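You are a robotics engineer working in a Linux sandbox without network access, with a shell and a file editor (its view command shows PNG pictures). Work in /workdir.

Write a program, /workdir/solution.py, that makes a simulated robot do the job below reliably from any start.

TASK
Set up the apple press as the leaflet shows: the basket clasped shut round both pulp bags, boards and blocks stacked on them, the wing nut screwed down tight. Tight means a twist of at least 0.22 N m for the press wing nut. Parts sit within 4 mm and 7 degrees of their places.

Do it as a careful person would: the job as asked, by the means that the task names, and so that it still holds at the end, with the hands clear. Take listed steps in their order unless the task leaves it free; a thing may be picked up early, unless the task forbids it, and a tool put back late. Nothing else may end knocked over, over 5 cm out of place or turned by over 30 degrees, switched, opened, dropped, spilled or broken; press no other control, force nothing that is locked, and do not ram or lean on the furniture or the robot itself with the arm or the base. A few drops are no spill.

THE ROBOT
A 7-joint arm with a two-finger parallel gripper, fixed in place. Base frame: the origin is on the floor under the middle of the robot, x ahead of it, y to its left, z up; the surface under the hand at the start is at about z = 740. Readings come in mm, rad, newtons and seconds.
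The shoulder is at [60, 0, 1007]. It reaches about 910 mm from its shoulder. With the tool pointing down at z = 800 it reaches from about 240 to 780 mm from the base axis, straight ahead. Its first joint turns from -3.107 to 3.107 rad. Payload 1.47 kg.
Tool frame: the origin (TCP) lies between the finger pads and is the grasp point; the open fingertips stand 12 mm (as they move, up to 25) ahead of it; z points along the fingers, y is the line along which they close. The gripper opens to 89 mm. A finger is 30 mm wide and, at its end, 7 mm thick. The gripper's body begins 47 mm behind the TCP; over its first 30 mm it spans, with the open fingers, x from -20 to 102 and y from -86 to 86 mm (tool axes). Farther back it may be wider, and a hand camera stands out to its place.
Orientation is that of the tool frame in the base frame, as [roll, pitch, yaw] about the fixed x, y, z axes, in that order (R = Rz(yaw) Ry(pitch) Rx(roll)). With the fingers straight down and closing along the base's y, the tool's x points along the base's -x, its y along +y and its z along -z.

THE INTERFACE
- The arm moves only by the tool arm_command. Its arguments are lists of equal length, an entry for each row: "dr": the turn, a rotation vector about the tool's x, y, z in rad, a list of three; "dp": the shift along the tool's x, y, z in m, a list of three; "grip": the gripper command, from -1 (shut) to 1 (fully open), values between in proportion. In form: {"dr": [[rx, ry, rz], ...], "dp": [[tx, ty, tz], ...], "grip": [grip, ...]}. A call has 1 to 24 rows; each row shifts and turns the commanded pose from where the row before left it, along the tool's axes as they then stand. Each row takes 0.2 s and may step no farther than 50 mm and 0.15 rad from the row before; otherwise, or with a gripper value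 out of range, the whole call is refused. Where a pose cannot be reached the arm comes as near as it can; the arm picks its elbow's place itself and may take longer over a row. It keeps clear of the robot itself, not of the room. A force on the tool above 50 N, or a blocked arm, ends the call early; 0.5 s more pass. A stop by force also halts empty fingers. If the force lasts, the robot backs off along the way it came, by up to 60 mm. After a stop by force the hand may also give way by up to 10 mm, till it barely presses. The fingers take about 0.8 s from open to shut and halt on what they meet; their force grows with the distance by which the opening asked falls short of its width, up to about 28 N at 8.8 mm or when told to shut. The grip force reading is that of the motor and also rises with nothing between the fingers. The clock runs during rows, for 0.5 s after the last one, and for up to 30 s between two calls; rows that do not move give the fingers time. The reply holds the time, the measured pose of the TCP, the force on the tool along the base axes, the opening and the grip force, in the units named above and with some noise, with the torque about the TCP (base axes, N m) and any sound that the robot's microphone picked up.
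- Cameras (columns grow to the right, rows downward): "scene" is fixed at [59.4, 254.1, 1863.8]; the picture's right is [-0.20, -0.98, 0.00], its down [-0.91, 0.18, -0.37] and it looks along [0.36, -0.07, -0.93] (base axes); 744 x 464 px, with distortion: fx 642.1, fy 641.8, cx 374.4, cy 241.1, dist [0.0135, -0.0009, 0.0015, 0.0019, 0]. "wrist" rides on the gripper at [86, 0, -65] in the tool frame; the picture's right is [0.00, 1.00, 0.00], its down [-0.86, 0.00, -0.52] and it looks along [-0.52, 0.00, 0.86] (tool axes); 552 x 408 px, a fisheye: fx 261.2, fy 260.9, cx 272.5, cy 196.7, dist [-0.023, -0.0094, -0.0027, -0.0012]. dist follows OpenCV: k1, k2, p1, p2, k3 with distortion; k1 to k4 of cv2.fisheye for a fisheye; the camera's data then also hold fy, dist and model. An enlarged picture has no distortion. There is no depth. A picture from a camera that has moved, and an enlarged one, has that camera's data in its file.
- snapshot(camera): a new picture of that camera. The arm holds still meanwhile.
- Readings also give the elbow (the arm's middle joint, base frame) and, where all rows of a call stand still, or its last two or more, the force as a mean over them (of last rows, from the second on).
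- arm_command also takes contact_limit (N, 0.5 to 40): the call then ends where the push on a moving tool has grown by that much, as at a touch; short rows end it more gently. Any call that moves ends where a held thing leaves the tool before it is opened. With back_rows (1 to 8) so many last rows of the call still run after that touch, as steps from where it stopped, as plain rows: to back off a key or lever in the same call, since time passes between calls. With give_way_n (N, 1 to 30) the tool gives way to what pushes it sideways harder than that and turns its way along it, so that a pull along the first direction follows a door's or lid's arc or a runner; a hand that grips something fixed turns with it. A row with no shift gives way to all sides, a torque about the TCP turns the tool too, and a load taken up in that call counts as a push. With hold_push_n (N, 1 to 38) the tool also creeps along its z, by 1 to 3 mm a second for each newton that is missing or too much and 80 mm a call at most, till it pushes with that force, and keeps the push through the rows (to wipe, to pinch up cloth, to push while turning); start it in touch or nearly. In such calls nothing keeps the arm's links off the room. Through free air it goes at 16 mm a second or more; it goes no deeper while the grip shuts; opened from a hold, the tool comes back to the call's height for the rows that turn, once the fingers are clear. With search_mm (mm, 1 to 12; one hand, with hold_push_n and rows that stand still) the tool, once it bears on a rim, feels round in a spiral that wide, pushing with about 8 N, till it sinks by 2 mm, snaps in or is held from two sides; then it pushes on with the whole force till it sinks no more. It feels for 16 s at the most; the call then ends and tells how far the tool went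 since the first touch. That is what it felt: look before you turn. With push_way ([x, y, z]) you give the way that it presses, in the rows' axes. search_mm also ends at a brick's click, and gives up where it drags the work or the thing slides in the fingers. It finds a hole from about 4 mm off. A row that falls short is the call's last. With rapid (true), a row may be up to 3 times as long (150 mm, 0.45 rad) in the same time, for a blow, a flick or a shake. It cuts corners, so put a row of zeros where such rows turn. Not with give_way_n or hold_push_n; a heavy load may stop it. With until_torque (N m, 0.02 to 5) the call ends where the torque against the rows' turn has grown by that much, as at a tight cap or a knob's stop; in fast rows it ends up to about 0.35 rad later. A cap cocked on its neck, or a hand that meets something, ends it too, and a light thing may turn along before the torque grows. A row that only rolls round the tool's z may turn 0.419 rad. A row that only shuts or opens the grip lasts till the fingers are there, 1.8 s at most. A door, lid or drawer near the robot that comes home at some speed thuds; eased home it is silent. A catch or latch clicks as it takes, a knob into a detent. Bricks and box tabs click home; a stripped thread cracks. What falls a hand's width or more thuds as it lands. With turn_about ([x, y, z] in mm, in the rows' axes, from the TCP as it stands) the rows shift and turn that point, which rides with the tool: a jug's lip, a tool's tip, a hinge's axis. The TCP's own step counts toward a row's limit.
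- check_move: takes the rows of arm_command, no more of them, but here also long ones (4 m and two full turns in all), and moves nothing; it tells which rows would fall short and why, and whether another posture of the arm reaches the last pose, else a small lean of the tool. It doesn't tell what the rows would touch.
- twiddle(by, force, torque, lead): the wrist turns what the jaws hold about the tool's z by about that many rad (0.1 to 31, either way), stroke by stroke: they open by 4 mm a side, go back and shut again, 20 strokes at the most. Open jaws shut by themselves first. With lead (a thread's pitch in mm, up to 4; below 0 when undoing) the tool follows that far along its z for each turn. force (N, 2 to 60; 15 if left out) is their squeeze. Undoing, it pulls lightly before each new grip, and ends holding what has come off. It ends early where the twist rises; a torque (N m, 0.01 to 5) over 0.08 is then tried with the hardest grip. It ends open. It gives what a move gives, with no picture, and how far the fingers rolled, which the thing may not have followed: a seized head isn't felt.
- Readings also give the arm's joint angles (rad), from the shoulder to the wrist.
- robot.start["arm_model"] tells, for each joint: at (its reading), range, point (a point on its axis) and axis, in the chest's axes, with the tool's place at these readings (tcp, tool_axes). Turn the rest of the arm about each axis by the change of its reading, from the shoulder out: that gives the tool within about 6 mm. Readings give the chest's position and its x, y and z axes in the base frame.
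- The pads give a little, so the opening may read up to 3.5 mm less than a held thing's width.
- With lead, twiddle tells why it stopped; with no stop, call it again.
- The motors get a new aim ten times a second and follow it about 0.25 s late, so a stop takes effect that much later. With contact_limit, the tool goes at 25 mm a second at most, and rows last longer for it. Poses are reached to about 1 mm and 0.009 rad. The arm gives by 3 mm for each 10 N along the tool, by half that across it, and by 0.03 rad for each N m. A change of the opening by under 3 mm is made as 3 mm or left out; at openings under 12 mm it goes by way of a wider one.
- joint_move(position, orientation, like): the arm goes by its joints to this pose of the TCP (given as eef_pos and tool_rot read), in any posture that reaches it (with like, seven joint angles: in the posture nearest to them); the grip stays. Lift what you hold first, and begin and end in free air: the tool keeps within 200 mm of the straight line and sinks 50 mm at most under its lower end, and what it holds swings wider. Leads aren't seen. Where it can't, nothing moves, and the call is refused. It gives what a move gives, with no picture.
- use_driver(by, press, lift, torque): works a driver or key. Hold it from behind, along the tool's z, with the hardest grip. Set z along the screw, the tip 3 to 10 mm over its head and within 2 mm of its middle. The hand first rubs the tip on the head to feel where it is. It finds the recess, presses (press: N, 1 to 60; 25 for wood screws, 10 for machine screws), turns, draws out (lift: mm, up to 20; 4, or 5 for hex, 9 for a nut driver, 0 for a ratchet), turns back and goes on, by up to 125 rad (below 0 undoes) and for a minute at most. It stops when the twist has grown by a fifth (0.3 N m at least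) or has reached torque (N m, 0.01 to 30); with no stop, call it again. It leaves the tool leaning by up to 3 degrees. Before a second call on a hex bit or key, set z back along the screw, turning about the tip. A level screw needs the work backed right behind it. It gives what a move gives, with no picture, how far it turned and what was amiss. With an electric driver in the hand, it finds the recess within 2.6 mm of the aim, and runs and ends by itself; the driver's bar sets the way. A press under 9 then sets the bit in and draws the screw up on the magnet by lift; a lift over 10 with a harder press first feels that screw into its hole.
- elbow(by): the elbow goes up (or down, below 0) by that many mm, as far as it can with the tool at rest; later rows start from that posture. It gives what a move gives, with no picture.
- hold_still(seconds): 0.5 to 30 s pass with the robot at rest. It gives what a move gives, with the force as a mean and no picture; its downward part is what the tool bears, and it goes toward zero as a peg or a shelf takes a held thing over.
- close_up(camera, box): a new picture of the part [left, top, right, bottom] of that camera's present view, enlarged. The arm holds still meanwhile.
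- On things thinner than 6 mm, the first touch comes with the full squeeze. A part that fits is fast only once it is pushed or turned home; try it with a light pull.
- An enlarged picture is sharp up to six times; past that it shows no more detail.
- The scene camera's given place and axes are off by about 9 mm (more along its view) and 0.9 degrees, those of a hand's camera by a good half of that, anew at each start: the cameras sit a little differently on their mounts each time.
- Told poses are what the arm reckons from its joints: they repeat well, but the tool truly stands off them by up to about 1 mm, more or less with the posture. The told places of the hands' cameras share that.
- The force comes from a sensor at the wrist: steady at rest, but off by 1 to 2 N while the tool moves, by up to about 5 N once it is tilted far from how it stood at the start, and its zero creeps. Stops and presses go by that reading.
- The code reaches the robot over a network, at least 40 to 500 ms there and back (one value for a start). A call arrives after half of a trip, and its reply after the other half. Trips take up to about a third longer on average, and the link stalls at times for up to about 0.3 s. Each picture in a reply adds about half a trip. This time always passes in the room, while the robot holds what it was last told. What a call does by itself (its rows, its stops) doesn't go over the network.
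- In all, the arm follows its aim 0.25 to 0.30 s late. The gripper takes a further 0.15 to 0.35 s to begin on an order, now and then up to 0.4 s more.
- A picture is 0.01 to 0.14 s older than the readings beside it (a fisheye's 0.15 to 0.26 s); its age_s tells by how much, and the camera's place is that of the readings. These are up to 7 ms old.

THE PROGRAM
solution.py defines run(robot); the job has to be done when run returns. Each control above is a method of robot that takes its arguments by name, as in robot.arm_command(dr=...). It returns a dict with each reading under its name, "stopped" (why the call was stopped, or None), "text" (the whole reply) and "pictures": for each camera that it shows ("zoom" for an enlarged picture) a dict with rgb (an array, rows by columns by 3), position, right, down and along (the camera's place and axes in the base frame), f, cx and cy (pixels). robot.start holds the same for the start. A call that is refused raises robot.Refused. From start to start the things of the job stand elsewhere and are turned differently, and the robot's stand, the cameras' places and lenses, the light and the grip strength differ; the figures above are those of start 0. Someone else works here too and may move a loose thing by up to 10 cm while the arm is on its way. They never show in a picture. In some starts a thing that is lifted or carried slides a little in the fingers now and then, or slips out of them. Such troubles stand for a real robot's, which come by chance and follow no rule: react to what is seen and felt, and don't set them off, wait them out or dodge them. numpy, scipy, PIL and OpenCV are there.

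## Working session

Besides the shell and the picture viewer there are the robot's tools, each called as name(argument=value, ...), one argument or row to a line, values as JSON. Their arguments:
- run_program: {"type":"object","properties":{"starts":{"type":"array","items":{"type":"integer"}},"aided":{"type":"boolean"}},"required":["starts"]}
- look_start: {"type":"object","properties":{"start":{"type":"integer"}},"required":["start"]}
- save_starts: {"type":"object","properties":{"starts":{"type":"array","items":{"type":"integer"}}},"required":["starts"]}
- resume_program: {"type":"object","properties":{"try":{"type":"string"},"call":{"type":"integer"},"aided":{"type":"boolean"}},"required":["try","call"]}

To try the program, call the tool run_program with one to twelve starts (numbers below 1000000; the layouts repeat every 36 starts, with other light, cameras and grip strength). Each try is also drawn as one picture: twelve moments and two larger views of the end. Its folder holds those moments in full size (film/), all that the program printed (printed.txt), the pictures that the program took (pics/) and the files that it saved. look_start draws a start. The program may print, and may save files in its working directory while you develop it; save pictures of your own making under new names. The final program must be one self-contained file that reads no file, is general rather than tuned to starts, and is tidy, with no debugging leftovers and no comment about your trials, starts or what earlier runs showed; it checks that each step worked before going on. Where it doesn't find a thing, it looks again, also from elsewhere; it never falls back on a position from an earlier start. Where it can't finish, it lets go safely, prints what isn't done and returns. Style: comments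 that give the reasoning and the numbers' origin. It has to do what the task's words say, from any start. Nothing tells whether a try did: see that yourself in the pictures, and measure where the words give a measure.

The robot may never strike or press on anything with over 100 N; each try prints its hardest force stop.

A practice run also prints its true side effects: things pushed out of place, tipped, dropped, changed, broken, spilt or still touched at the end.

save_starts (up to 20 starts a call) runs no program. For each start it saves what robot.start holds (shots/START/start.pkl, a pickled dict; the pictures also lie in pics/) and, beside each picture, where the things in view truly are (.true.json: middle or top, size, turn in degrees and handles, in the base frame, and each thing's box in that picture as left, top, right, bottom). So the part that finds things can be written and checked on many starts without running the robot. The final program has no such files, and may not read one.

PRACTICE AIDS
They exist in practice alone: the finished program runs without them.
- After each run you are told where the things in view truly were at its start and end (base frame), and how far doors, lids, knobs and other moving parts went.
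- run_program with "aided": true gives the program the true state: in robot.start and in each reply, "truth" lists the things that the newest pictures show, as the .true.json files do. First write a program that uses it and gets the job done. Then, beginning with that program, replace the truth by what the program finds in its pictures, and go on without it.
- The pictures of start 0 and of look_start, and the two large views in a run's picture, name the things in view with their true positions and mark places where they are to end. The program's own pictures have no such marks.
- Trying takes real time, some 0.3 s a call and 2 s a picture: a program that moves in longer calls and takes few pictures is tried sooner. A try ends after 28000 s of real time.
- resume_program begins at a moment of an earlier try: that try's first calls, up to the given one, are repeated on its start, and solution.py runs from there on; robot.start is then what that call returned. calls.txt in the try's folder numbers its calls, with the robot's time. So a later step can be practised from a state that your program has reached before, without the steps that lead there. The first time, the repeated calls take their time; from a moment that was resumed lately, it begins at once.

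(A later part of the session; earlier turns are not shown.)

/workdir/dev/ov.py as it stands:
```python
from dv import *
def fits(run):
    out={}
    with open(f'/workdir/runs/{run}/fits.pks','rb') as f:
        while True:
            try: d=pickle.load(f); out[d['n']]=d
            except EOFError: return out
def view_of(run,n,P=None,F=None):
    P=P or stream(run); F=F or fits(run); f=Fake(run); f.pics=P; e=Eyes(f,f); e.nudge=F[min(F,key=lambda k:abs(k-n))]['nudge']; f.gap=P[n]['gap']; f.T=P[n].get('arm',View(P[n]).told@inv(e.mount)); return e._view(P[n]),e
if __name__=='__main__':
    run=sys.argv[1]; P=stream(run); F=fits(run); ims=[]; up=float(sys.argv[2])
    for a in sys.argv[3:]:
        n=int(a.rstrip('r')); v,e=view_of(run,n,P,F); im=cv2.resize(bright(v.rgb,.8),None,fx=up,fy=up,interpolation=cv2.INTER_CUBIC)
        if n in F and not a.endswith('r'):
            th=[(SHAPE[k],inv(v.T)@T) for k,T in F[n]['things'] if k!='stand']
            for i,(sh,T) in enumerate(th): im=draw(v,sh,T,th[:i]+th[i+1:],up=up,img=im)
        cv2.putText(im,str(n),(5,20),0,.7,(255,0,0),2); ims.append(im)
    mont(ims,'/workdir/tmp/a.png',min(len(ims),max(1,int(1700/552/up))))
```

View /workdir/tmp/a.png

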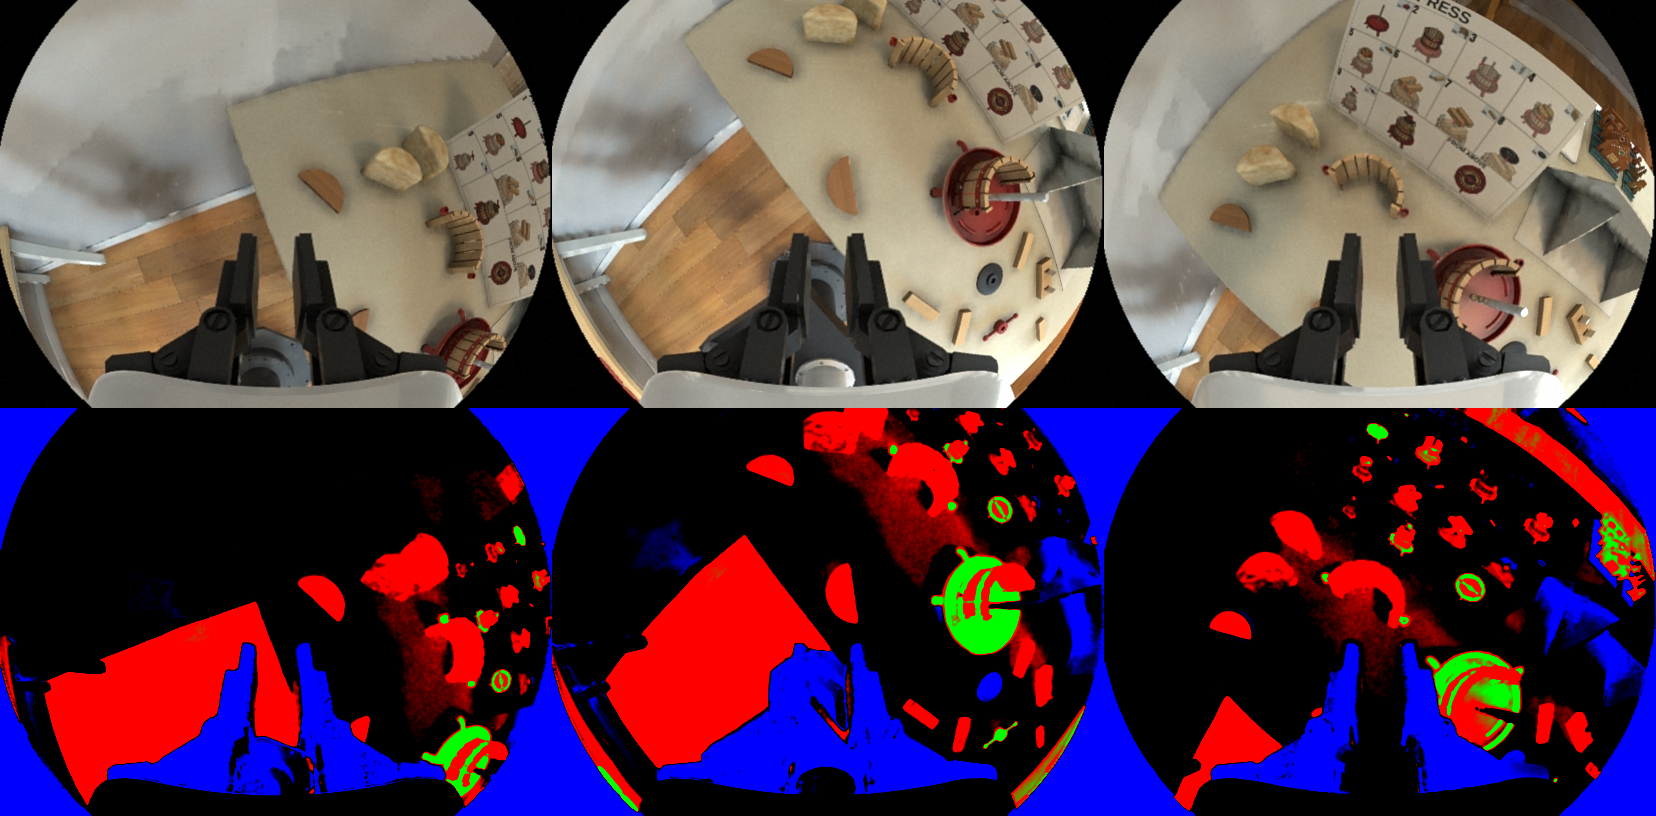

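```bash
cd /workdir && awk '/^== board/{c++} c==1' runs/042_start39/log.txt | cut -c1-165 | head -60
```

```text
== board cost 0.8 drop 5 [-78.3  15. ] [-91.5  15. ] [-27.1  30.3  28.7]
    567.8 [ 547.3  -12.3 1026.8] F [ 0.3  0.4 -0.7] T [-8.  2. -1.] gap 59.2 q3,7 [ 0.3 -1.7]  
    575.2 [347.9  23.3 999. ] F [0.7 0.2 0.4] T [-1. 11. -2.] gap 59.2 q3,7 [0.4 1.2]  
    577.0 [330.1  27.2 998.6] F [0.3 0.1 0.1] T [ 1.  8. -1.] gap 59.2 q3,7 [0.5 1.4]  
  press [552.4  55.3 739.2] [ 1.5  0.1 -0.4  0. ] 0.42 n345
sight board [325.4  38.7 746.1] [-1.  -2.6  0. ] 0.99 0.82
    #73 err board [ 1.4 -1.3 -0.4] y-0.5 lean 0.0/0
    581.1 [320.3  66.8 799.3] F [ 0.4 -0.1  0.3] T [5. 7. 0.] gap 59.2 q3,7 [0.9 1.7]  
sight board [324.5  40.5 746.1] [-0.9  1.8  0. ] 1.00 0.93
    #74 err board [ 0.5  0.5 -0.4] y-0.4 lean 0.0/0
    582.6 [319.6  68.7 799.2] F [ 0.3 -0.3  0.3] T [ 6.  7. -1.] gap 59.2 q3,7 [0.9 1.7]  
    585.0 [318.9  67.2 768.1] F [ 0.4 -0.1  0.3] T [ 3.  9. -2.] gap 59.2 q3,7 [1.  1.9]  
    586.8 [318.9  67.2 768.2] F [ 0.4 -0.1  0.4] T [ 3.  8. -2.] gap 44.7 q3,7 [1.  1.9]  
  resting [0.3 0.3 0.2] [-0.  -0.2 -0.5] 0.93
    #75 err board [-0.2  0.3 -0.3] y-0.1 lean 0.1/0
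    589.4 [319.2  67.4 797.7] F [ 0.4  0.1 -0.1] T [ 1.  9. -2.] gap 44.7 q3,7 [0.9 1.7]  
    596.1 [568.5 245.4 861.6] F [ 0.2 -0.1 -0.4] T [ 3.  7. -1.] gap 44.7 q3,7 [0.9 2.5]  
    597.7 [579.2 212.2 929.3] F [ 0.4 -0.1  0. ] T [ 4.  8. -1.] gap 44.7 q3,7 [0.9 2.4]  
  press [550.7  54.3 741.1] [-0.2 -1.   1.4 -0. ] 0.74 n572
    600.7 [621.   83.8 925.7] F [ 0.3 -0.1 -0.1] T [ 2.  6. -1.] gap 44.7 q3,7 [0.9 2.2]  
  held [ 0.2 -0.   0.   0.  -0.4  0.2] 0.90 n271
  press [550.9  55.3 739.8] [ 0.   0.1  0.1 -0.2] 0.54 n1189
    #77 err board [-0.1  0.  -0.9] y-0.7 lean 0.3/0 pan [-0.1  0.5 -0.2] y-0.3 lean 0.0/0
    604.4 [580.2  83.5 916.5] F [ 0.3  0.1 -0.2] T [ 2.  9. -2.] gap 44.7 q3,7 [0.9 2.2]  
  held [ 0.1 -0.  -0.1 -0.1  0.3  0. ] 0.87 n273
  press [551.1  55.2 740. ] [ 0.1 -0.1  0.4 -0.2] 0.56 n1087
    #78 err board [ 0.1 -0.4  0.2] y-0.7 lean 0.1/0 pan [0.1 0.3 0. ] y-0.2 lean 0.0/0
    606.5 [580.3  83.5 916.5] F [ 0.5 -0.  -0.1] T [ 3.  8. -2.] gap 44.7 q3,7 [0.9 2.2]  
    609.1 [580.7  83.8 904. ] F [0.  0.1 0.6] T [ 2.  6. -1.] gap 44.7 q3,7 [0.9 2.2]  
  lowered [-0.   0.4  0.6] drop 5 False
    610.5 [580.5  83.9 902.9] F [0.2 0.1 0.3] T [ 0.  7. -1.] gap 50.8 q3,7 [0.9 2.2]  
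    612.1 [581.   83.8 933.1] F [ 0.3 -0.1  0.1] T [ 2.  6. -1.] gap 50.8 q3,7 [0.9 2.2]  
    615.8 [ 552.2  122.6 1024.9] F [-0.  -0.1  0.5] T [3. 2. 0.] gap 50.8 q3,7 [1.  2.2]  
  press [550.8  54.1 740.3] [-0.3 -1.1  0.7 -0.1] 0.68 n1273
  seated [ 0.   1.2  2.8  0.3  7.2 -0.4] 0.75 n665
    #80 err board [ 0.5 -0.2  0.1] y0.1 lean 7.3/8 pan [-0.2 -0.7  0.3] y-0.1 lean 0.0/0
    619.7 [583.8  83.4 934.2] F [0.2 0.2 0.1] T [2. 0. 1.] gap 50.8 q3,7 [0.9 2.2]  
    620.7 [583.8  83.4 934.4] F [-0.1  0.1  0.4] T [3. 0. 1.] gap 50.8 q3,7 [0.9 2.2]  
    623.1 [584.3  83.1 903.7] F [-0.1 -0.2  0.5] T [ 6. -1.  1.] gap 50.8 q3,7 [0.9 2.2]  
    625.0 [581.8  87.4 913. ] F [-5.5  1.1 11.4] T [  0.   9. -17.] gap 8.4 q3,7 [0.9 2.2]  
    627.8 [582.1  87.5 912.5] F [ 0.  -0.2  0.6] T [6. 1. 0.] gap 50.5 q3,7 [0.9 2.2]  
LOST board Lost(<f_find.Thing object at 0x7f8470f75150>)
    629.4 [584.9  83.8 933.8] F [-0.1 -0.3  0.6] T [ 6. -2.  1.] gap 50.5 q3,7 [0.9 2.2]  
    631.2 [584.9  83.7 933.8] F [-0.1 -0.3  0.5] T [ 7. -2.  1.] gap 88.4 q3,7 [0.9 2.2]  
    635.7 [ 624.9  -32.6 1030.9] F [ 0.3  0.1 -0. ] T [-3.  3. -1.] gap 88.4 q3,7 [1.1 1.3]  
    640.7 [ 677.8   65.5 1030.6] F [0.2 0.  0. ] T [-2.  1. -1.] gap 88.4 q3,7 [1.1 0.3]  
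    645.6 [ 606.2  150.5 1031. ] F [ 0.2  0.  -0. ] T [-3.  4. -1.] gap 88.4 q3,7 [ 1.5 -0.6]  
  press [549.9  54.7 738.4] [-0.9  0.6 -1.2  0. ] 0.38 n1087
  found board [ 356.9 -608.6  746.1] 179 lean 0 [54.  49.4] 0.89
checkpoint 253
    654.0 [ 512.8  124.6 1159.5] F [ 0.6 -0.1 -0.3] T [-3. 10. -2.] gap 88.4 q3,7 [2.2 0.4]  
    657.3 [ 513.   124.8 1159.9] F [ 0.7  0.1 -0.4] T [-3.  9. -2.] gap 88.4 q3,7 [ 0. -0.]  
unwound [ 0.2 -0.2  0.   1.8  0.   1.2 -0. ]
```

```bash
cd /workdir && awk '/^== board/{c++} c==1' runs/042_start37/log.txt | cut -c1-165 | tail -n +14 | head -50
```

```text
  resting [-0.4  0.4 -0.3] [ 0.1  0.1 -0.1] 0.89
    #146 err board [ 0.2 -0.1 -0. ] y-0.5 lean 0.0/0
    1082.3 [279.6 349.8 798.9] F [ 0.1  1.  -0.3] T [-16.   0.   2.] gap 44.0 q3,7 [ 0.1 -1.7]  {'stops so far': '1, the hardest at 50 N'}
    1085.1 [329.5 382.  833.4] F [0.2 0.9 0.1] T [-15.   1.   2.] gap 44.0 q3,7 [ 0.1 -1.7]  {'stops so far': '1, the hardest at 50 N'}
  press [396.2 538.7 740.8] [-0.5 -0.6  0.9 -0. ] 0.61 n342
    1090.6 [457.4 562.8 925.4] F [ 0.2  1.  -0. ] T [-13.  -1.   3.] gap 44.0 q3,7 [ 0.1 -1.5]  {'stops so far': '1, the hardest at 50 N'}
  held [ 0.4  0.  -0.  -0.  -0.4 -0.2] 0.86 n263
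  press [396.7 538.3 738.6] [ 0.  -1.1 -1.3 -0.2] 0.49 n1321
    #148 err board [ 0.1  0.4 -0.3] y-0.0 lean 0.5/0 pan [ 0.4  0.9 -1.4] y-0.1 lean 0.0/0
    1094.1 [437.1 539.7 915.8] F [ 0.2  0.8 -0.1] T [-14.   0.   2.] gap 44.0 q3,7 [ 0.  -1.5]  {'stops so far': '1, the hardest at 50 N'}
  held [ 0.   0.  -0.   0.   0.3 -0.1] 0.77 n253
  press [397.1 538.3 739.2] [ 0.4  0.  -0.7 -0.2] 0.55 n1175
    #149 err board [-0.   0.5  0.3] y-0.4 lean 0.2/0 pan [ 0.8  0.9 -0.8] y-0.2 lean 0.0/0
    1096.2 [437.1 539.7 915.8] F [ 0.1  0.9 -0. ] T [-15.   0.   2.] gap 44.0 q3,7 [ 0.  -1.5]  {'stops so far': '1, the hardest at 50 N'}
    1099.1 [437.3 539.9 900.8] F [0.2 0.9 0.1] T [-15.   1.   4.] gap 44.0 q3,7 [ 0.  -1.5]  {'stops so far': '1, the hardest at 50 N'}
  lowered [-0.6  0.1 -1. ] drop 3.1 False
    1100.5 [437.5 540.  901.1] F [0.2 0.9 0.4] T [-15.   2.   3.] gap 50.0 q3,7 [ 0.  -1.5]  {'stops so far': '1, the hardest at 50 N'}
    1102.1 [437.2 539.7 930.9] F [0.2 0.8 0.3] T [-12.   1.   3.] gap 50.0 q3,7 [ 0.  -1.5]  {'stops so far': '1, the hardest at 50 N'}
    1105.6 [ 442.9  492.2 1023.8] F [-0.1  0.8  0.5] T [-15.  -1.   3.] gap 50.0 q3,7 [ 0.1 -1.6]  {'stops so far': '1, the hardest at 50 N'}
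  press [397.4 538.2 739.9] [ 0.2 -0.  -0.1  0. ] 0.69 n1270
  seated [-0.1 -0.1  1.8 -1.8 -0.9  0.4] 0.58 n638
    #151 err board [0.9 0.7 1.6] y0.9 lean 2.0/0 pan [ 1.   0.9 -0.1] y0.1 lean 0.0/0
    1109.5 [437.2 541.9 931.7] F [0.3 1.1 0.1] T [-13.   2.   2.] gap 50.0 q3,7 [ 0.  -1.5]  {'stops so far': '1, the hardest at 50 N'}
    1110.5 [437.1 542.  932. ] F [0.2 0.8 0.6] T [-12.   2.   2.] gap 50.0 q3,7 [ 0.  -1.5]  {'stops so far': '1, the hardest at 50 N'}
    1112.9 [436.6 541.8 904.5] F [0.6 0.8 3.8] T [-14.  15.   4.] gap 50.0 q3,7 [ 0.  -1.5]  {'stops so far': '1, the hardest at 50 N'}
    1114.8 [437.1 541.3 904.6] F [ 0.4 -0.2  3.8] T [-9.  1.  1.] gap 44.0 q3,7 [ 0.  -1.5]  {'stops so far': '1, the hardest at 50 N'}
  resting [-0.2  0.4 -2.6] [-0.2  0.1  0.6] 0.57
    #152 err board [0.4 0.2 1.6] y-0.4 lean 2.0/0 pan [ 1.   0.9 -0.1] y0.1 lean 0.0/0
    1116.9 [436.4 541.  921.4] F [0.2 0.5 0.1] T [-8.  2.  2.] gap 13.6 q3,7 [ 0.  -1.5] stopped in row 3: the held thing left the tool; the commanded pose is now th
SLIP board [416.7 560.7 894.8]
LOST board Lost(<f_find.Thing object at 0x7f0e50e15350>)
    1118.5 [436.3 540.8 951.1] F [0.2 0.7 0.3] T [-12.   2.   3.] gap 0.0 q3,7 [ 0.  -1.4]  {'stops so far': '1, the hardest at 50 N'}
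    1120.8 [436.3 540.8 951.2] F [0.2 0.7 0.2] T [-10.   3.   3.] gap 88.8 q3,7 [ 0.  -1.4]  {'stops so far': '1, the hardest at 50 N'}
    1126.4 [ 437.3  557.  1034.4] F [ 0.5 -1.   0.7] T [14. 10.  5.] gap 88.8 q3,7 [-0.4  0.9]  {'stops so far': '1, the hardest at 50 N'}
    1128.2 [ 440.5  556.  1033.6] F [ 0.8 -0.9  0.7] T [11. 14.  4.] gap 88.8 q3,7 [-0.4  1.2]  {'stops so far': '1, the hardest at 50 N'}
    1132.6 [ 430.   581.2 1033.7] F [ 0.1 -0.7  0.7] T [7. 3. 3.] gap 88.8 q3,7 [-0.2 -0.1]  {'stops so far': '1, the hardest at 50 N'}
    1136.8 [ 402.8  580.4 1033.8] F [-0.2  0.9  0.1] T [-15.  -2.   3.] gap 88.8 q3,7 [ 0.1 -1.3]  {'stops so far': '1, the hardest at 50 N'}
  press [395.9 538.5 738.7] [-1.5  0.3 -1.3  0. ] 0.42 n959
checkpoint 488
```

```bash
cd /workdir && sed "s/{'stops so far.*//" runs/042_start37/log.txt | awk '/^== basket/{c++} c<=1' | grep -v "^    [0-9]\|found" | cut -c1-150 | head -64
```

```text
fingers [1.2 3.8 3.8] [-1.1  0.5 -0.2] 0.58
pan [1.7 4.1 3.8] [-0.6  0.   2.3] f -0.11 [396.8 539.5 740. ] 2.3 0.55
pan [1.8 4.1 3.8] [-0.6 -0.   2.7] f -0.09 [396.8 539.5 739.9] 2.3 0.55
pan [1.4 4.1 3.8] [-0.6  0.3  0.5] f -0.09 [396.9 539.5 739.9] -44.9 0.61
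  stand [800.7 577.7 739.9] 135 0.45 670
  stand [259.3 863.8 739.9] -48 0.35 278
checkpoint 40
== basket cost 0.3 drop 0 [151.2  22. ] [-44.9  22. ] [ 4.1 58.  97.1]
  press [395.7 538.7 739.9] [-1.2 -0.8 -0.1 -0. ] 0.49 n106
sight basket [187.5 626.2 786.9] [-1.2 -1.9  0. ] 0.88 0.49
    #17 err basket [-1.6  1.2 -0.1] y0.1 lean 0.0/0
sight basket [187.7 625.8 786.9] [ 0.2 -0.4  0. ] 0.78 0.56
    #18 err basket [-1.3  0.7 -0.1] y0.1 lean 0.0/0
  resting [-0.1  1.2 -0.6] [-0.  -0.1 -0.3] 0.69
    #19 err basket [-0.6  1.8 -1.1] y0.9 lean 0.0/1
  press [395.3 539.4 741.3] [-1.5 -0.1  1.4  0.1] 0.49 n396
  held [-0.1 -0.2  0.6 -0.1  0.5 -0.1] 0.68 n144
  press [395.8 540.3 740.2] [-1.1  0.8  0.2 -0. ] 0.49 n317
    #21 err basket [-0.4  1.3 -0.5] y1.3 lean 0.3/1 pan [-0.5  2.9  0.2] y0.0 lean 0.0/0
  held [-0.   0.  -0.1  0.1 -0.1  0.2] 0.76 n212
  press [396.5 540.2 740.3] [ 0.7 -0.1  0.3 -0. ] 0.49 n495
    #22 err basket [-0.3  1.8 -0. ] y1.1 lean 0.3/1 pan [0.1 2.9 0.3] y0.0 lean 0.0/0
  lowered [-0.6 -1.6  3.7] drop 0.0 True
  held [ 0.  0.  0. -0.  0. -0.] 0.75 n213
  press [396.3 539.8 740.4] [-0.2 -0.4  0.4 -0. ] 0.51 n489
    #23 err basket [-1.   1.7 -0.7] y1.1 lean 0.2/1 pan [-0.1  2.5  0.4] y0.0 lean 0.0/0
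  lowered [0.7 0.  6.4] drop 0.0 True
  held [ 0.   0.1 -0.1  0.  -0.1  0. ] 0.76 n211
  press [396.4 540.2 740.3] [ 0.2  0.3  0.4 -0. ] 0.49 n499
    #24 err basket [-0.4  1.7  0.2] y1.1 lean 0.3/1 pan [0.1 2.8 0.3] y0.0 lean 0.0/0
  lowered [ 0.2 -0.5  7.8] drop 0.0 True
  held [ 0.  -0.   0.1  0.1  0.1  0.1] 0.77 n213
  press [396.3 540.1 740.4] [-0.1 -0.   0.5 -0. ] 0.52 n497
    #25 err basket [-1.2  1.5 -0.2] y0.6 lean 0.2/1 pan [-0.   2.8  0.4] y0.0 lean 0.0/0
  lowered [-0.2  0.8  6.2] drop 0.0 True
  held [-0.  -0.   0.1  0.   0.1  0.1] 0.76 n208
  press [396.2 540.3 740. ] [-0.1  0.1  0.1 -0. ] 0.49 n491
    #26 err basket [-0.9  1.3 -0.8] y1.1 lean 0.1/1 pan [-0.2  2.9  0. ] y0.0 lean 0.0/0
  held [ 0.  -0.  -0.2  0.1 -0.1  0.1] 0.76 n213
  press [396.4 540.1 740.4] [ 0.2 -0.2  0.5 -0. ] 0.50 n485
    #27 err basket [-0.5  1.2  0.1] y1.0 lean 0.2/1 pan [0.1 2.7 0.4] y0.1 lean 0.0/0
  lowered [ 0.2 -0.4  6.9] drop 0.0 True
  held [-0.  0. -0.  0. -0. -0.] 0.75 n211
  press [396.2 540.3 740.1] [-0.2  0.2  0.2 -0. ] 0.51 n485
    #28 err basket [-1.   1.7 -0.2] y0.8 lean 0.1/1 pan [-0.1  2.9  0.1] y0.0 lean 0.0/0
  lowered [-0.7  0.1  0.1] drop 0.0 True
  press [397.2 539.6 740.9] [ 1.  -0.6  1.  -0.1] 0.60 n1680
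  seated [-1.2  0.3 -0.6 -0.1 -0.4 -0.9] 0.56 n982
    #30 err basket [1.2 2.1 0.3] y0.1 lean 0.4/0 pan [0.8 2.3 0.9] y-0.0 lean 0.0/0
checkpoint 85
```

```bash
cd /workdir && sed "s/{'stops so far.*//" runs/042_start37/log.txt | awk '/^== bag/{c++} c==1' | cut -c1-170 | tail -n +6 | head -64
```

```text
    #54 err bag [-1.2  1.8 -0.1] y-0.0 lean 0.0/0
    410.0 [150.4 798.6 862.8] F [ 0.2 -2.3  0.9] T [20. 10. 16.] gap 56.8 q3,7 [-0.2  1. ]  
sight bag [170.5 824.6 785.2] [-0.8 -1.6  0. ] 0.88 0.57
    #55 err bag [-2.   0.2 -0.1] y0.1 lean 0.0/0
    411.5 [149.9 796.9 862.3] F [ 0.4 -2.2  1.1] T [18. 11. 16.] gap 56.8 q3,7 [-0.2  1. ]  
    414.0 [149.6 797.7 832.2] F [ 0.3 -2.3  1. ] T [19.  8. 16.] gap 56.8 q3,7 [-0.2  1. ]  
    415.8 [149.3 797.7 832.5] F [ 0.1 -2.3  1.1] T [18.  7. 15.] gap 43.2 q3,7 [-0.2  1. ]  
  resting [-1.5 -0.9  0.1] [0.  0.1 0.3] 0.58
    #56 err bag [-2.  -0.1 -0. ] y0.3 lean 0.0/0
    418.4 [149.8 796.9 861.9] F [ 0.1 -2.3 -1.7] T [15. 13. 14.] gap 43.2 q3,7 [-0.2  1. ]  
    425.8 [306.3 627.9 984.8] F [ 0.1  0.  -2.6] T [-10.  -3.   0.] gap 42.0 q3,7 [ 1.  -0.6]  
    427.4 [335.6 555.5 988.3] F [-0.2  0.9 -2.6] T [-21.  -8.   2.] gap 42.0 q3,7 [ 1.3 -1. ]  
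  press [396.  539.2 739.9] [-0.2  0.1 -0.  -0. ] 0.83 n350
    430.1 [371.2 466.  984.3] F [ 0.   1.6 -2.9] T [-29.  -1.  15.] gap 42.0 q3,7 [ 1.4 -1.4]  
  held [-0.5 -0.1  1.3 -0.4  1.6  1.9] 0.65 n324
  press [396.1 538.9 739.3] [-0.1 -0.2 -0.6 -0.4] 0.48 n952
    #58 err bag [-1.3  0.5 -1. ] y1.2 lean 1.8/3 pan [-0.2  1.5 -0.7] y-0.3 lean 0.0/0
    433.8 [397.4 493.4 977.8] F [-1.8 -0.4 -2.4] T [-47.  10.  19.] gap 42.0 q3,7 [ 1.3 -1.4]  
  held [-0.5 -0.2  0.3 -0.   1.4  0.2] 0.67 n323
  press [396.  538.7 739.1] [-0.1 -0.2 -0.8 -0.2] 0.47 n609
    #59 err bag [-2.   1.4 -1.7] y0.5 lean 1.4/3 pan [-0.3  1.3 -0.9] y-0.2 lean 0.0/0
    435.9 [395.9 494.5 978.2] F [-2.9  0.4 -3.4] T [-41.  20.  22.] gap 42.0 q3,7 [ 1.3 -1.4]  
  held [-0.1 -0.1  0.2  0.   0.4  0.1] 0.69 n323
  press [396.1 538.9 739.1] [ 0.   0.2 -0.8 -0.2] 0.45 n614
    #60 err bag [-1.9  0.9 -2.2] y0.9 lean 0.5/4 pan [-0.3  1.5 -0.9] y-0.1 lean 0.0/0
    438.1 [397.9 493.6 980.6] F [-3.4 -1.2 -3.8] T [-53.  26.  26.] gap 42.0 q3,7 [ 1.3 -1.4]  
  held [ 0.2  0.  -0.2  0.1 -0.4  0. ] 0.67 n325
  press [396.4 539.1 739.4] [ 0.3  0.2 -0.5 -0.2] 0.46 n619
    #61 err bag [-1.9  1.6 -0.7] y1.0 lean 0.7/4 pan [ 0.   1.7 -0.6] y-0.1 lean 0.0/0
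    440.3 [398.  493.4 980.5] F [-4.2 -1.7 -3.6] T [-57.  31.  29.] gap 42.0 q3,7 [ 1.3 -1.4]  
    442.0 [398.  493.1 967.6] F [-2.1 -1.4 -3.2] T [-57.  14.  21.] gap 42.0 q3,7 [ 1.2 -1.4] stopped in row 6: the force on the tool changed by as much as was asked; the
  lowered [-0.3 -1.  61.6] drop 29.4 True
    443.3 [397.4 493.2 978.5] F [-4.8 -2.2 -5.4] T [-71.  37.  33.] gap 42.0 q3,7 [ 1.3 -1.4]  
  held [-0.3 -0.1  0.3  0.1  0.2  0. ] 0.67 n322
  press [396.4 538.7 739.2] [-0.  -0.3 -0.7 -0.2] 0.49 n617
    #62 err bag [-1.1  1.4 -1.2] y0.2 lean 0.2/5 pan [ 0.   1.4 -0.8] y-0.1 lean 0.0/0
    445.5 [397.6 493.  981.7] F [-4.6 -3.2 -3.9] T [-75.  36.  33.] gap 42.0 q3,7 [ 1.3 -1.4]  
    446.9 [396.7 494.  976.9] F [-0.6  1.  -2.9] T [-31.   4.  14.] gap 42.0 q3,7 [ 1.3 -1.4] stopped in row 4: the force on the tool changed by as much as was asked; the
  lowered [-0.8  0.8 70.6] drop 29.4 True
    447.9 [398.  492.9 980.5] F [ 0.1  1.8 -3.1] T [-26.  -2.  10.] gap 42.0 q3,7 [ 1.3 -1.4]  
  held [-0.   0.1  0.1  0.1 -0.3  0. ] 0.69 n324
  press [396.6 539.  739.2] [ 0.2  0.3 -0.7 -0.2] 0.50 n616
    #63 err bag [-1.4  1.4 -1.2] y1.0 lean 0.2/4 pan [ 0.2  1.6 -0.8] y-0.1 lean 0.0/0
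    450.1 [397.9 494.  981. ] F [-2.2 -1.5 -2.2] T [-29.   1.  12.] gap 42.0 q3,7 [ 1.3 -1.4] stopped in row 3: the force on the tool changed by as much as was asked; the
LOST bag Lost(<f_find.Thing object at 0x7f0e51bfb6b0>)
    457.6 [280.7 680.4 859. ] F [-0.4 -0.6 -2.3] T [-5. -2. -2.] gap 42.0 q3,7 [ 0.5 -0.2]  
    460.6 [150.2 798.9 862. ] F [ 0.1 -2.  -1.4] T [10. 12. 11.] gap 42.0 q3,7 [-0.3  0.9]  
    464.7 [149.7 798.9 835.2] F [-0.1 -2.1 -0.2] T [20. 10. 14.] gap 42.0 q3,7 [-0.3  0.9] stopped in row 17: the force on the tool changed by as much as was asked; the c
    466.4 [149.8 798.9 835.1] F [ 0.1 -2.2  0.7] T [18.  7. 13.] gap 48.4 q3,7 [-0.3  0.9]  
    468.0 [149.6 798.2 865.1] F [ 0.1 -2.1  0.8] T [20.  6. 13.] gap 48.4 q3,7 [-0.3  0.9]  
    469.6 [149.9 798.4 894.8] F [ 0.1 -2.   0.8] T [19.  5. 11.] gap 48.4 q3,7 [-0.3  0.9]  
    471.5 [149.8 798.4 894.6] F [ 0.1 -2.   0.8] T [17.  6. 11.] gap 88.4 q3,7 [-0.3  0.9]  
    478.6 [ 409.5  547.2 1032.7] F [ 0.4 -0.6  0.4] T [9. 7. 1.] gap 88.4 q3,7 [-0.3  1. ]  
    480.9 [ 472.   498.2 1031.8] F [0.5 0.2 0.3] T [-3.  6. -1.] gap 88.4 q3,7 [-0.3  1. ]  
    485.3 [ 405.7  569.3 1033. ] F [ 0.3 -0.5  0.4] T [6. 5. 1.] gap 88.4 q3,7 [-0.2 -0. ]  
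    489.5 [ 312.3  595.  1030.7] F [0.5 0.2 0.2] T [-4.  8.  0.] gap 88.4 q3,7 [ 0.1 -1. ]  
  press [396.3 539.2 739.8] [-0.3  0.2 -0.2  0. ] 0.42 n1141
checkpoint 205
```

```bash
cd /workdir && grep "^== bag" runs/042_start37/log.txt; grep -n "hardest" runs/042_start37/log.txt | head -1 | cut -c1-260; cd dev; OMP_NUM_THREADS=1 python ov.py 042_start37 1 56 58 59 61 61r 63r
```

```text
== bag cost 4.4 drop 29 [49.4 38. ] [135.2  38. ] [-35.6  29.5  92.7]
== bag cost 3.9 drop 29 [49.5 41.1] [134.9  38. ] [-35.6  29.5  92.7]
== bag cost 3.8 drop 33 [48.2 38.6] [134.8  30. ] [-32.8  29.6  89.5]
== bag cost 4.2 drop 33 [49.2 46.3] [134.8  30. ] [-32.8  29.6  89.5]
== bag cost 5.3 drop 30 [41.8 38. ] [134.8  38. ] [-39.6  29.   92.7]
== bag cost 3.0 drop 30 [57.4 -0. ] [-45.   0.] [-25.   29.5  97.7]
== bag cost 3.0 drop 30 [57.6  0.2] [-45.   0.] [-25.   29.5  97.7]
561:    900.6 [ 406.7  555.3 1041.3] F [ 0.  -0.4  0.6] T [-14.   2.   1.] gap 44.0 q3,7 [0.2 1.8] stopped in row 17: the force on the tool passed its limit at 50 N (the readings  {'stops so far': '1, the hardest at 50 N'}
```

View /workdir/tmp/a.png

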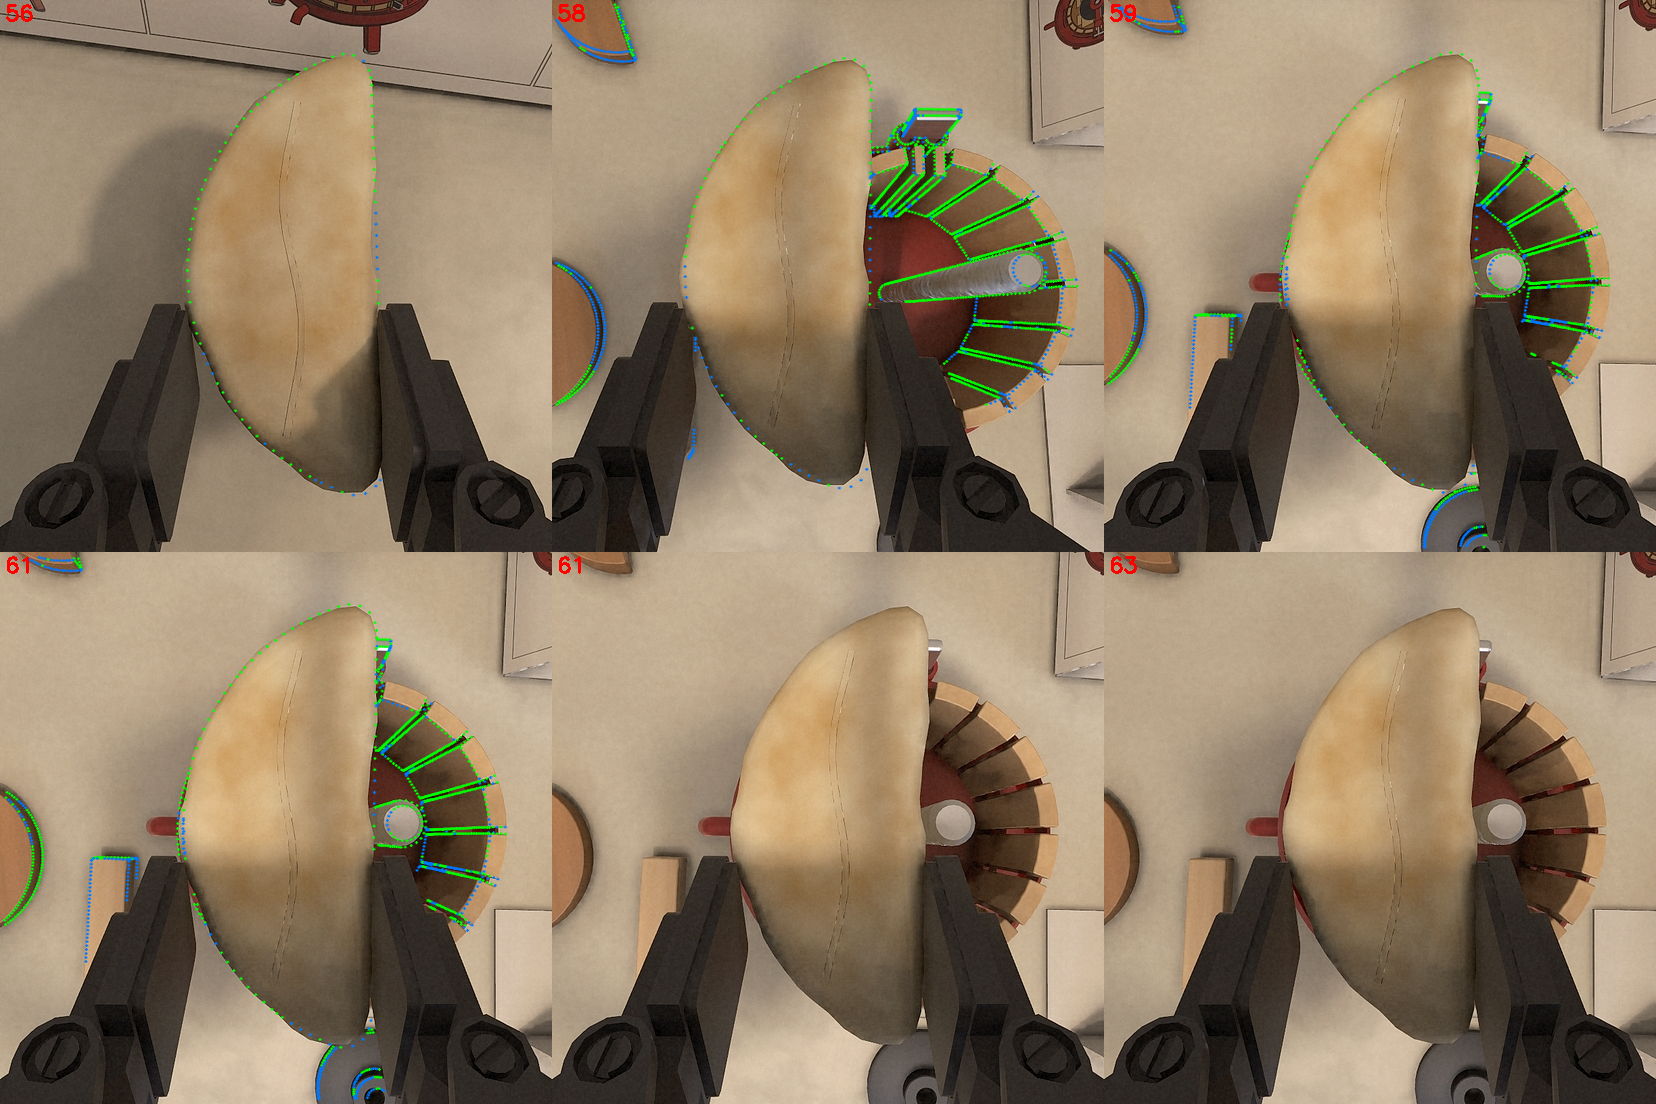

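```bash
cd /workdir && sed "s/{'stops so far.*//; s/gap .*q3,7 \[[^]]*\]//; s/: the force on.*//" runs/042_start37/log.txt | awk '/^== bag/{c++} c==3' | grep -v "press\|held" | cut -c1-130 | tail -n +14 | head -44; echo ......; sed "s/{'stops so far.*//; s/: the force on.*//" runs/042_start37/log.txt | sed -n '535,566p' | cut -c1-150
```

```text
    616.5 [152.2 797.2 857.8] F [ 0.2 -1.3 -1.5] T [ 1. 16.  9.]   
    623.2 [330.6 573.9 988.1] F [ 0.   1.3 -2. ] T [-30.  -5.   4.]   
    626.1 [366.  465.4 981.5] F [-0.   1.9 -2.4] T [-37.  -6.  12.]   
    #82 err bag [-1.   2.1  2.2] y5.2 lean 1.9/8 pan [-0.1  0.5 -0.9] y-0.4 lean 0.0/0
    630.0 [393.4 493.8 972.4] F [-1.1  0.6 -2.7] T [-48.   8.  16.]   
    #83 err bag [-1.7  3.3  2.3] y5.1 lean 3.1/10 pan [-0.2  0.9 -0.4] y-0.1 lean 0.0/0
    632.2 [392.3 494.  977.6] F [-2.2  0.2 -2.8] T [-49.  19.  19.]   
    #84 err bag [-2.2  3.5  2.1] y5.3 lean 1.6/13 pan [ 0.2  1.2 -0.9] y-0.1 lean 0.0/0
    634.5 [391.9 494.8 976.6] F [-2.7  0.3 -1.9] T [-40.  24.  20.]   
    #85 err bag [-2.2  3.6  2.6] y5.4 lean 0.9/14 pan [ 0.3  1.  -0.8] y-0.1 lean 0.0/0
    636.8 [391.7 494.7 976.6] F [-3.   0.5 -2.6] T [-41.  26.  20.]   
    638.5 [392.8 494.  964.8] F [-1.1 -0.2 -2. ] T [-49.   9.  14.]  stopped in row 5
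  lowered [ 0.2 -0.6 59.1] drop 33 True
    639.8 [392.2 494.6 975.5] F [-2.7 -0.7 -3. ] T [-57.  22.  19.]   
    #86 err bag [-2.1  4.   1.7] y6.3 lean 0.3/15 pan [ 0.5  1.1 -1. ] y-0.1 lean 0.0/0
    642.0 [392.2 494.4 975.4] F [-2.   0.1 -2.8] T [-44.  15.  16.]   
    643.8 [392.5 494.1 962.6] F [-2.3  0.3 -1.9] T [-40.  20.  18.]  stopped in row 6
  lowered [ 0.5  0.1 56.8] drop 33 True
    645.1 [392.2 494.3 977.4] F [-0.5  0.7 -2.9] T [-37.   7.  10.]   
    #87 err bag [-2.7  4.7  2.4] y6.0 lean 0.4/16 pan [ 0.3  1.2 -0.9] y-0.1 lean 0.0/0
    647.3 [391.6 495.1 976.7] F [-1.8 -0.3 -2.1] T [-45.  18.  15.]   
    649.1 [392.  495.3 962.5] F [-1.8  0.8 -1.9] T [-42.   9.  14.]  stopped in row 6
  lowered [-1.2 -0.2 56.5] drop 33 True
    650.3 [393.  494.8 974.3] F [-2.9 -1.1 -4.7] T [-66.  24.  20.]   
    #88 err bag [-2.2  4.8  2.3] y5.9 lean 0.5/16 pan [ 0.2  1.  -0.9] y-0.1 lean 0.0/0
    652.6 [391.8 495.8 978.7] F [-3.  -0.7 -2.4] T [-53.  20.  18.]   
    654.3 [392.4 495.7 966.9] F [-2.1 -0.6 -2.5] T [-54.  14.  16.]  stopped in row 5
  lowered [ 1.2  0.1 61. ] drop 33 True
    655.6 [391.  495.6 976.5] F [-2.4 -0.5 -3.4] T [-54.  22.  17.]   
    #89 err bag [-2.9  4.2  2.5] y5.8 lean 0.4/16 pan [ 0.   1.  -0.7] y-0.1 lean 0.0/0
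    657.9 [391.9 494.6 977. ] F [-3.4  0.5 -3.3] T [-44.  26.  20.]   
    #90 err bag [-3.   4.4  2.1] y5.7 lean 0.5/16 pan [ 0.3  1.1 -0.8] y-0.1 lean 0.0/0
    660.1 [392.  494.5 977.1] F [-3.5  0.3 -3.1] T [-43.  25.  18.]   
    661.9 [391.9 494.7 963.5] F [-3.   0.4 -2.4] T [-46.  16.  15.]  stopped in row 6
  lowered [-1.3  1.  57.2] drop 33 True
    663.1 [393.9 493.5 976.7] F [-2.6  0.5 -2.8] T [-44.  16.  16.]   
    #91 err bag [-2.2  4.9  1.6] y6.0 lean 0.3/16 pan [ 0.4  1.3 -0.7] y-0.1 lean 0.0/0
    665.4 [392.2 493.7 977.6] F [-1.3  0.3 -2.6] T [-40.   4.  11.]   
    #92 err bag [-2.2  5.3  2.5] y5.8 lean 0.6/17 pan [ 0.3  1.1 -0.7] y-0.2 lean 0.0/0
    667.7 [392.2 493.7 977.5] F [-1.5  0.4 -2.3] T [-39.   3.  11.]   
    #93 err bag [-2.2  5.3  2.4] y5.9 lean 0.6/16 pan [ 0.2  1.1 -0.9] y-0.2 lean 0.0/0
    670.0 [392.2 493.7 977.5] F [-1.5  0.5 -2.4] T [-36.   2.   9.]   
    #94 err bag [-2.2  5.2  2.4] y5.8 lean 0.6/16 pan [ 0.3  1.1 -0.6] y-0.1 lean 0.0/0
    672.3 [392.2 493.7 977.4] F [-1.5  0.5 -2.6] T [-37.   3.  10.]   
......
    852.3 [400.3 490.4 904.3] F [-0.2  2.7 -3. ] T [-36. -15.  10.] gap 41.2 q3,7 [ 0.9 -1.6]  
    853.9 [400.1 490.9 904.2] F [-0.5  2.7 -1.2] T [-32.  -6.  15.] gap 47.6 q3,7 [ 0.9 -1.6]  
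    855.6 [400.2 490.8 933.5] F [-0.7  2.6 -0.4] T [-29.  -6.  14.] gap 47.6 q3,7 [ 0.9 -1.6]  
    859.2 [ 441.9  490.7 1024.3] F [-0.5  1.3  0.4] T [-25.  -6.   4.] gap 47.6 q3,7 [ 0.8 -1.4]  
  press [397.2 538.8 740. ] [ 1.3  0.6  0.1 -0. ] 0.55 n1382
  seated [ 2.5  0.3 -1.2  0.8 -1.1 -2.6] 0.57 n516
    #117 err bag [ 1.4  1.6 -1.2] y0.4 lean 1.4/0 pan [0.8 1.4 0. ] y0.0 lean 0.0/0
checkpoint 369
== bag cost 3.0 drop 30 [57.4 -0. ] [-45.   0.] [-25.   29.5  97.7]
    870.0 [ 441.9  490.7 1024.3] F [-0.3  1.6  0.2] T [-26.  -4.   4.] gap 56.4 q3,7 [ 0.8 -1.4]  
    876.6 [ 67.7 661.9 997.4] F [0.  1.  0.4] T [-16.   0.   1.] gap 56.4 q3,7 [0.5 0.7]  
    877.8 [ 67.7 661.9 997.4] F [0.  0.9 0.5] T [-14.   1.   1.] gap 56.4 q3,7 [0.5 0.7]  
  press [399.6 538.4 739.8] [ 2.4 -0.4 -0.1 -0. ] 0.48 n191
sight bag [ 31.9 664.  785.2] [ 0.2 -0.1  0. ] 0.95 0.65
    #118 err bag [ 1.4  2.6 -0.1] y0.7 lean 0.0/0
    881.5 [ 19.8 641.8 868.3] F [0.1 0.9 0.4] T [-13.   0.   0.] gap 56.4 q3,7 [0.5 0.8]  
sight bag [ 30.6 662.1 785.2] [-1.3 -1.9  0. ] 0.74 0.54
    #119 err bag [ 0.1  0.7 -0.1] y0.2 lean 0.0/0
    883.1 [ 18.3 639.3 868.1] F [-0.1  0.8  0.4] T [-14.  -1.   1.] gap 56.4 q3,7 [0.5 0.8]  
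    885.5 [ 17.9 639.5 837.6] F [0.2 0.7 0.6] T [-11.   2.   0.] gap 56.4 q3,7 [0.5 0.8]  
    887.3 [ 18.2 639.5 838.1] F [-0.3  0.8  0.7] T [-11.   8.   4.] gap 43.2 q3,7 [0.5 0.8]  
  resting [ 1.5 -0.6 -0.4] [ 0.  -0.1 -0.8] 0.49
    #120 err bag [ 0.4  1.2 -0. ] y-0.6 lean 0.1/0
    890.0 [ 18.1 639.3 867.6] F [ 0.   1.  -2.3] T [-21.   3.   0.] gap 43.2 q3,7 [0.5 0.8]  
    896.2 [249.1 523.8 985.7] F [ 0.1  0.8 -2.2] T [-11.   8.   0.] gap 43.2 q3,7 [0.3 1.4]  
  press [396.5 539.5 741.1] [-0.8  0.7  1.2  0. ] 0.69 n450
    900.6 [ 406.7  555.3 1041.3] F [ 0.  -0.4  0.6] T [-14.   2.   1.] gap 44.0 q3,7 [0.2 1.8] stopped in row 17
LOST bag Lost(<f_find.Thing object at 0x7f0e51bfad50>)
    907.2 [ 95.8 619.7 860.1] F [ 0.4  0.9 -2.4] T [-19.  10.   1.] gap 44.0 q3,7 [0.5 1.1]  
    909.2 [ 18.2 638.2 867.9] F [-0.1  0.9 -2.3] T [-20.   5.   0.] gap 44.0 q3,7 [0.5 0.8]  
    913.5 [ 18.3 638.4 833.4] F [ 0.   0.8 -2.1] T [-19.   5.   2.] gap 44.0 q3,7 [0.5 0.8]  
    915.2 [ 18.7 638.  834.1] F [0.6 0.2 0.3] T [-11.  -6.  -2.] gap 50.8 q3,7 [0.5 0.8]  
```

```bash
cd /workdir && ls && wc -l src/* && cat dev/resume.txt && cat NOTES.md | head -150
```

```text
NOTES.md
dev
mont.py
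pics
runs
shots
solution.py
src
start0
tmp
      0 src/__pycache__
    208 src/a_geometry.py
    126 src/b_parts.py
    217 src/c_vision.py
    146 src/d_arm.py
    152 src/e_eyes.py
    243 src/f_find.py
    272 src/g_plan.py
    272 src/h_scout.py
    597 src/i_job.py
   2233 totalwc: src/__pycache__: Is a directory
```

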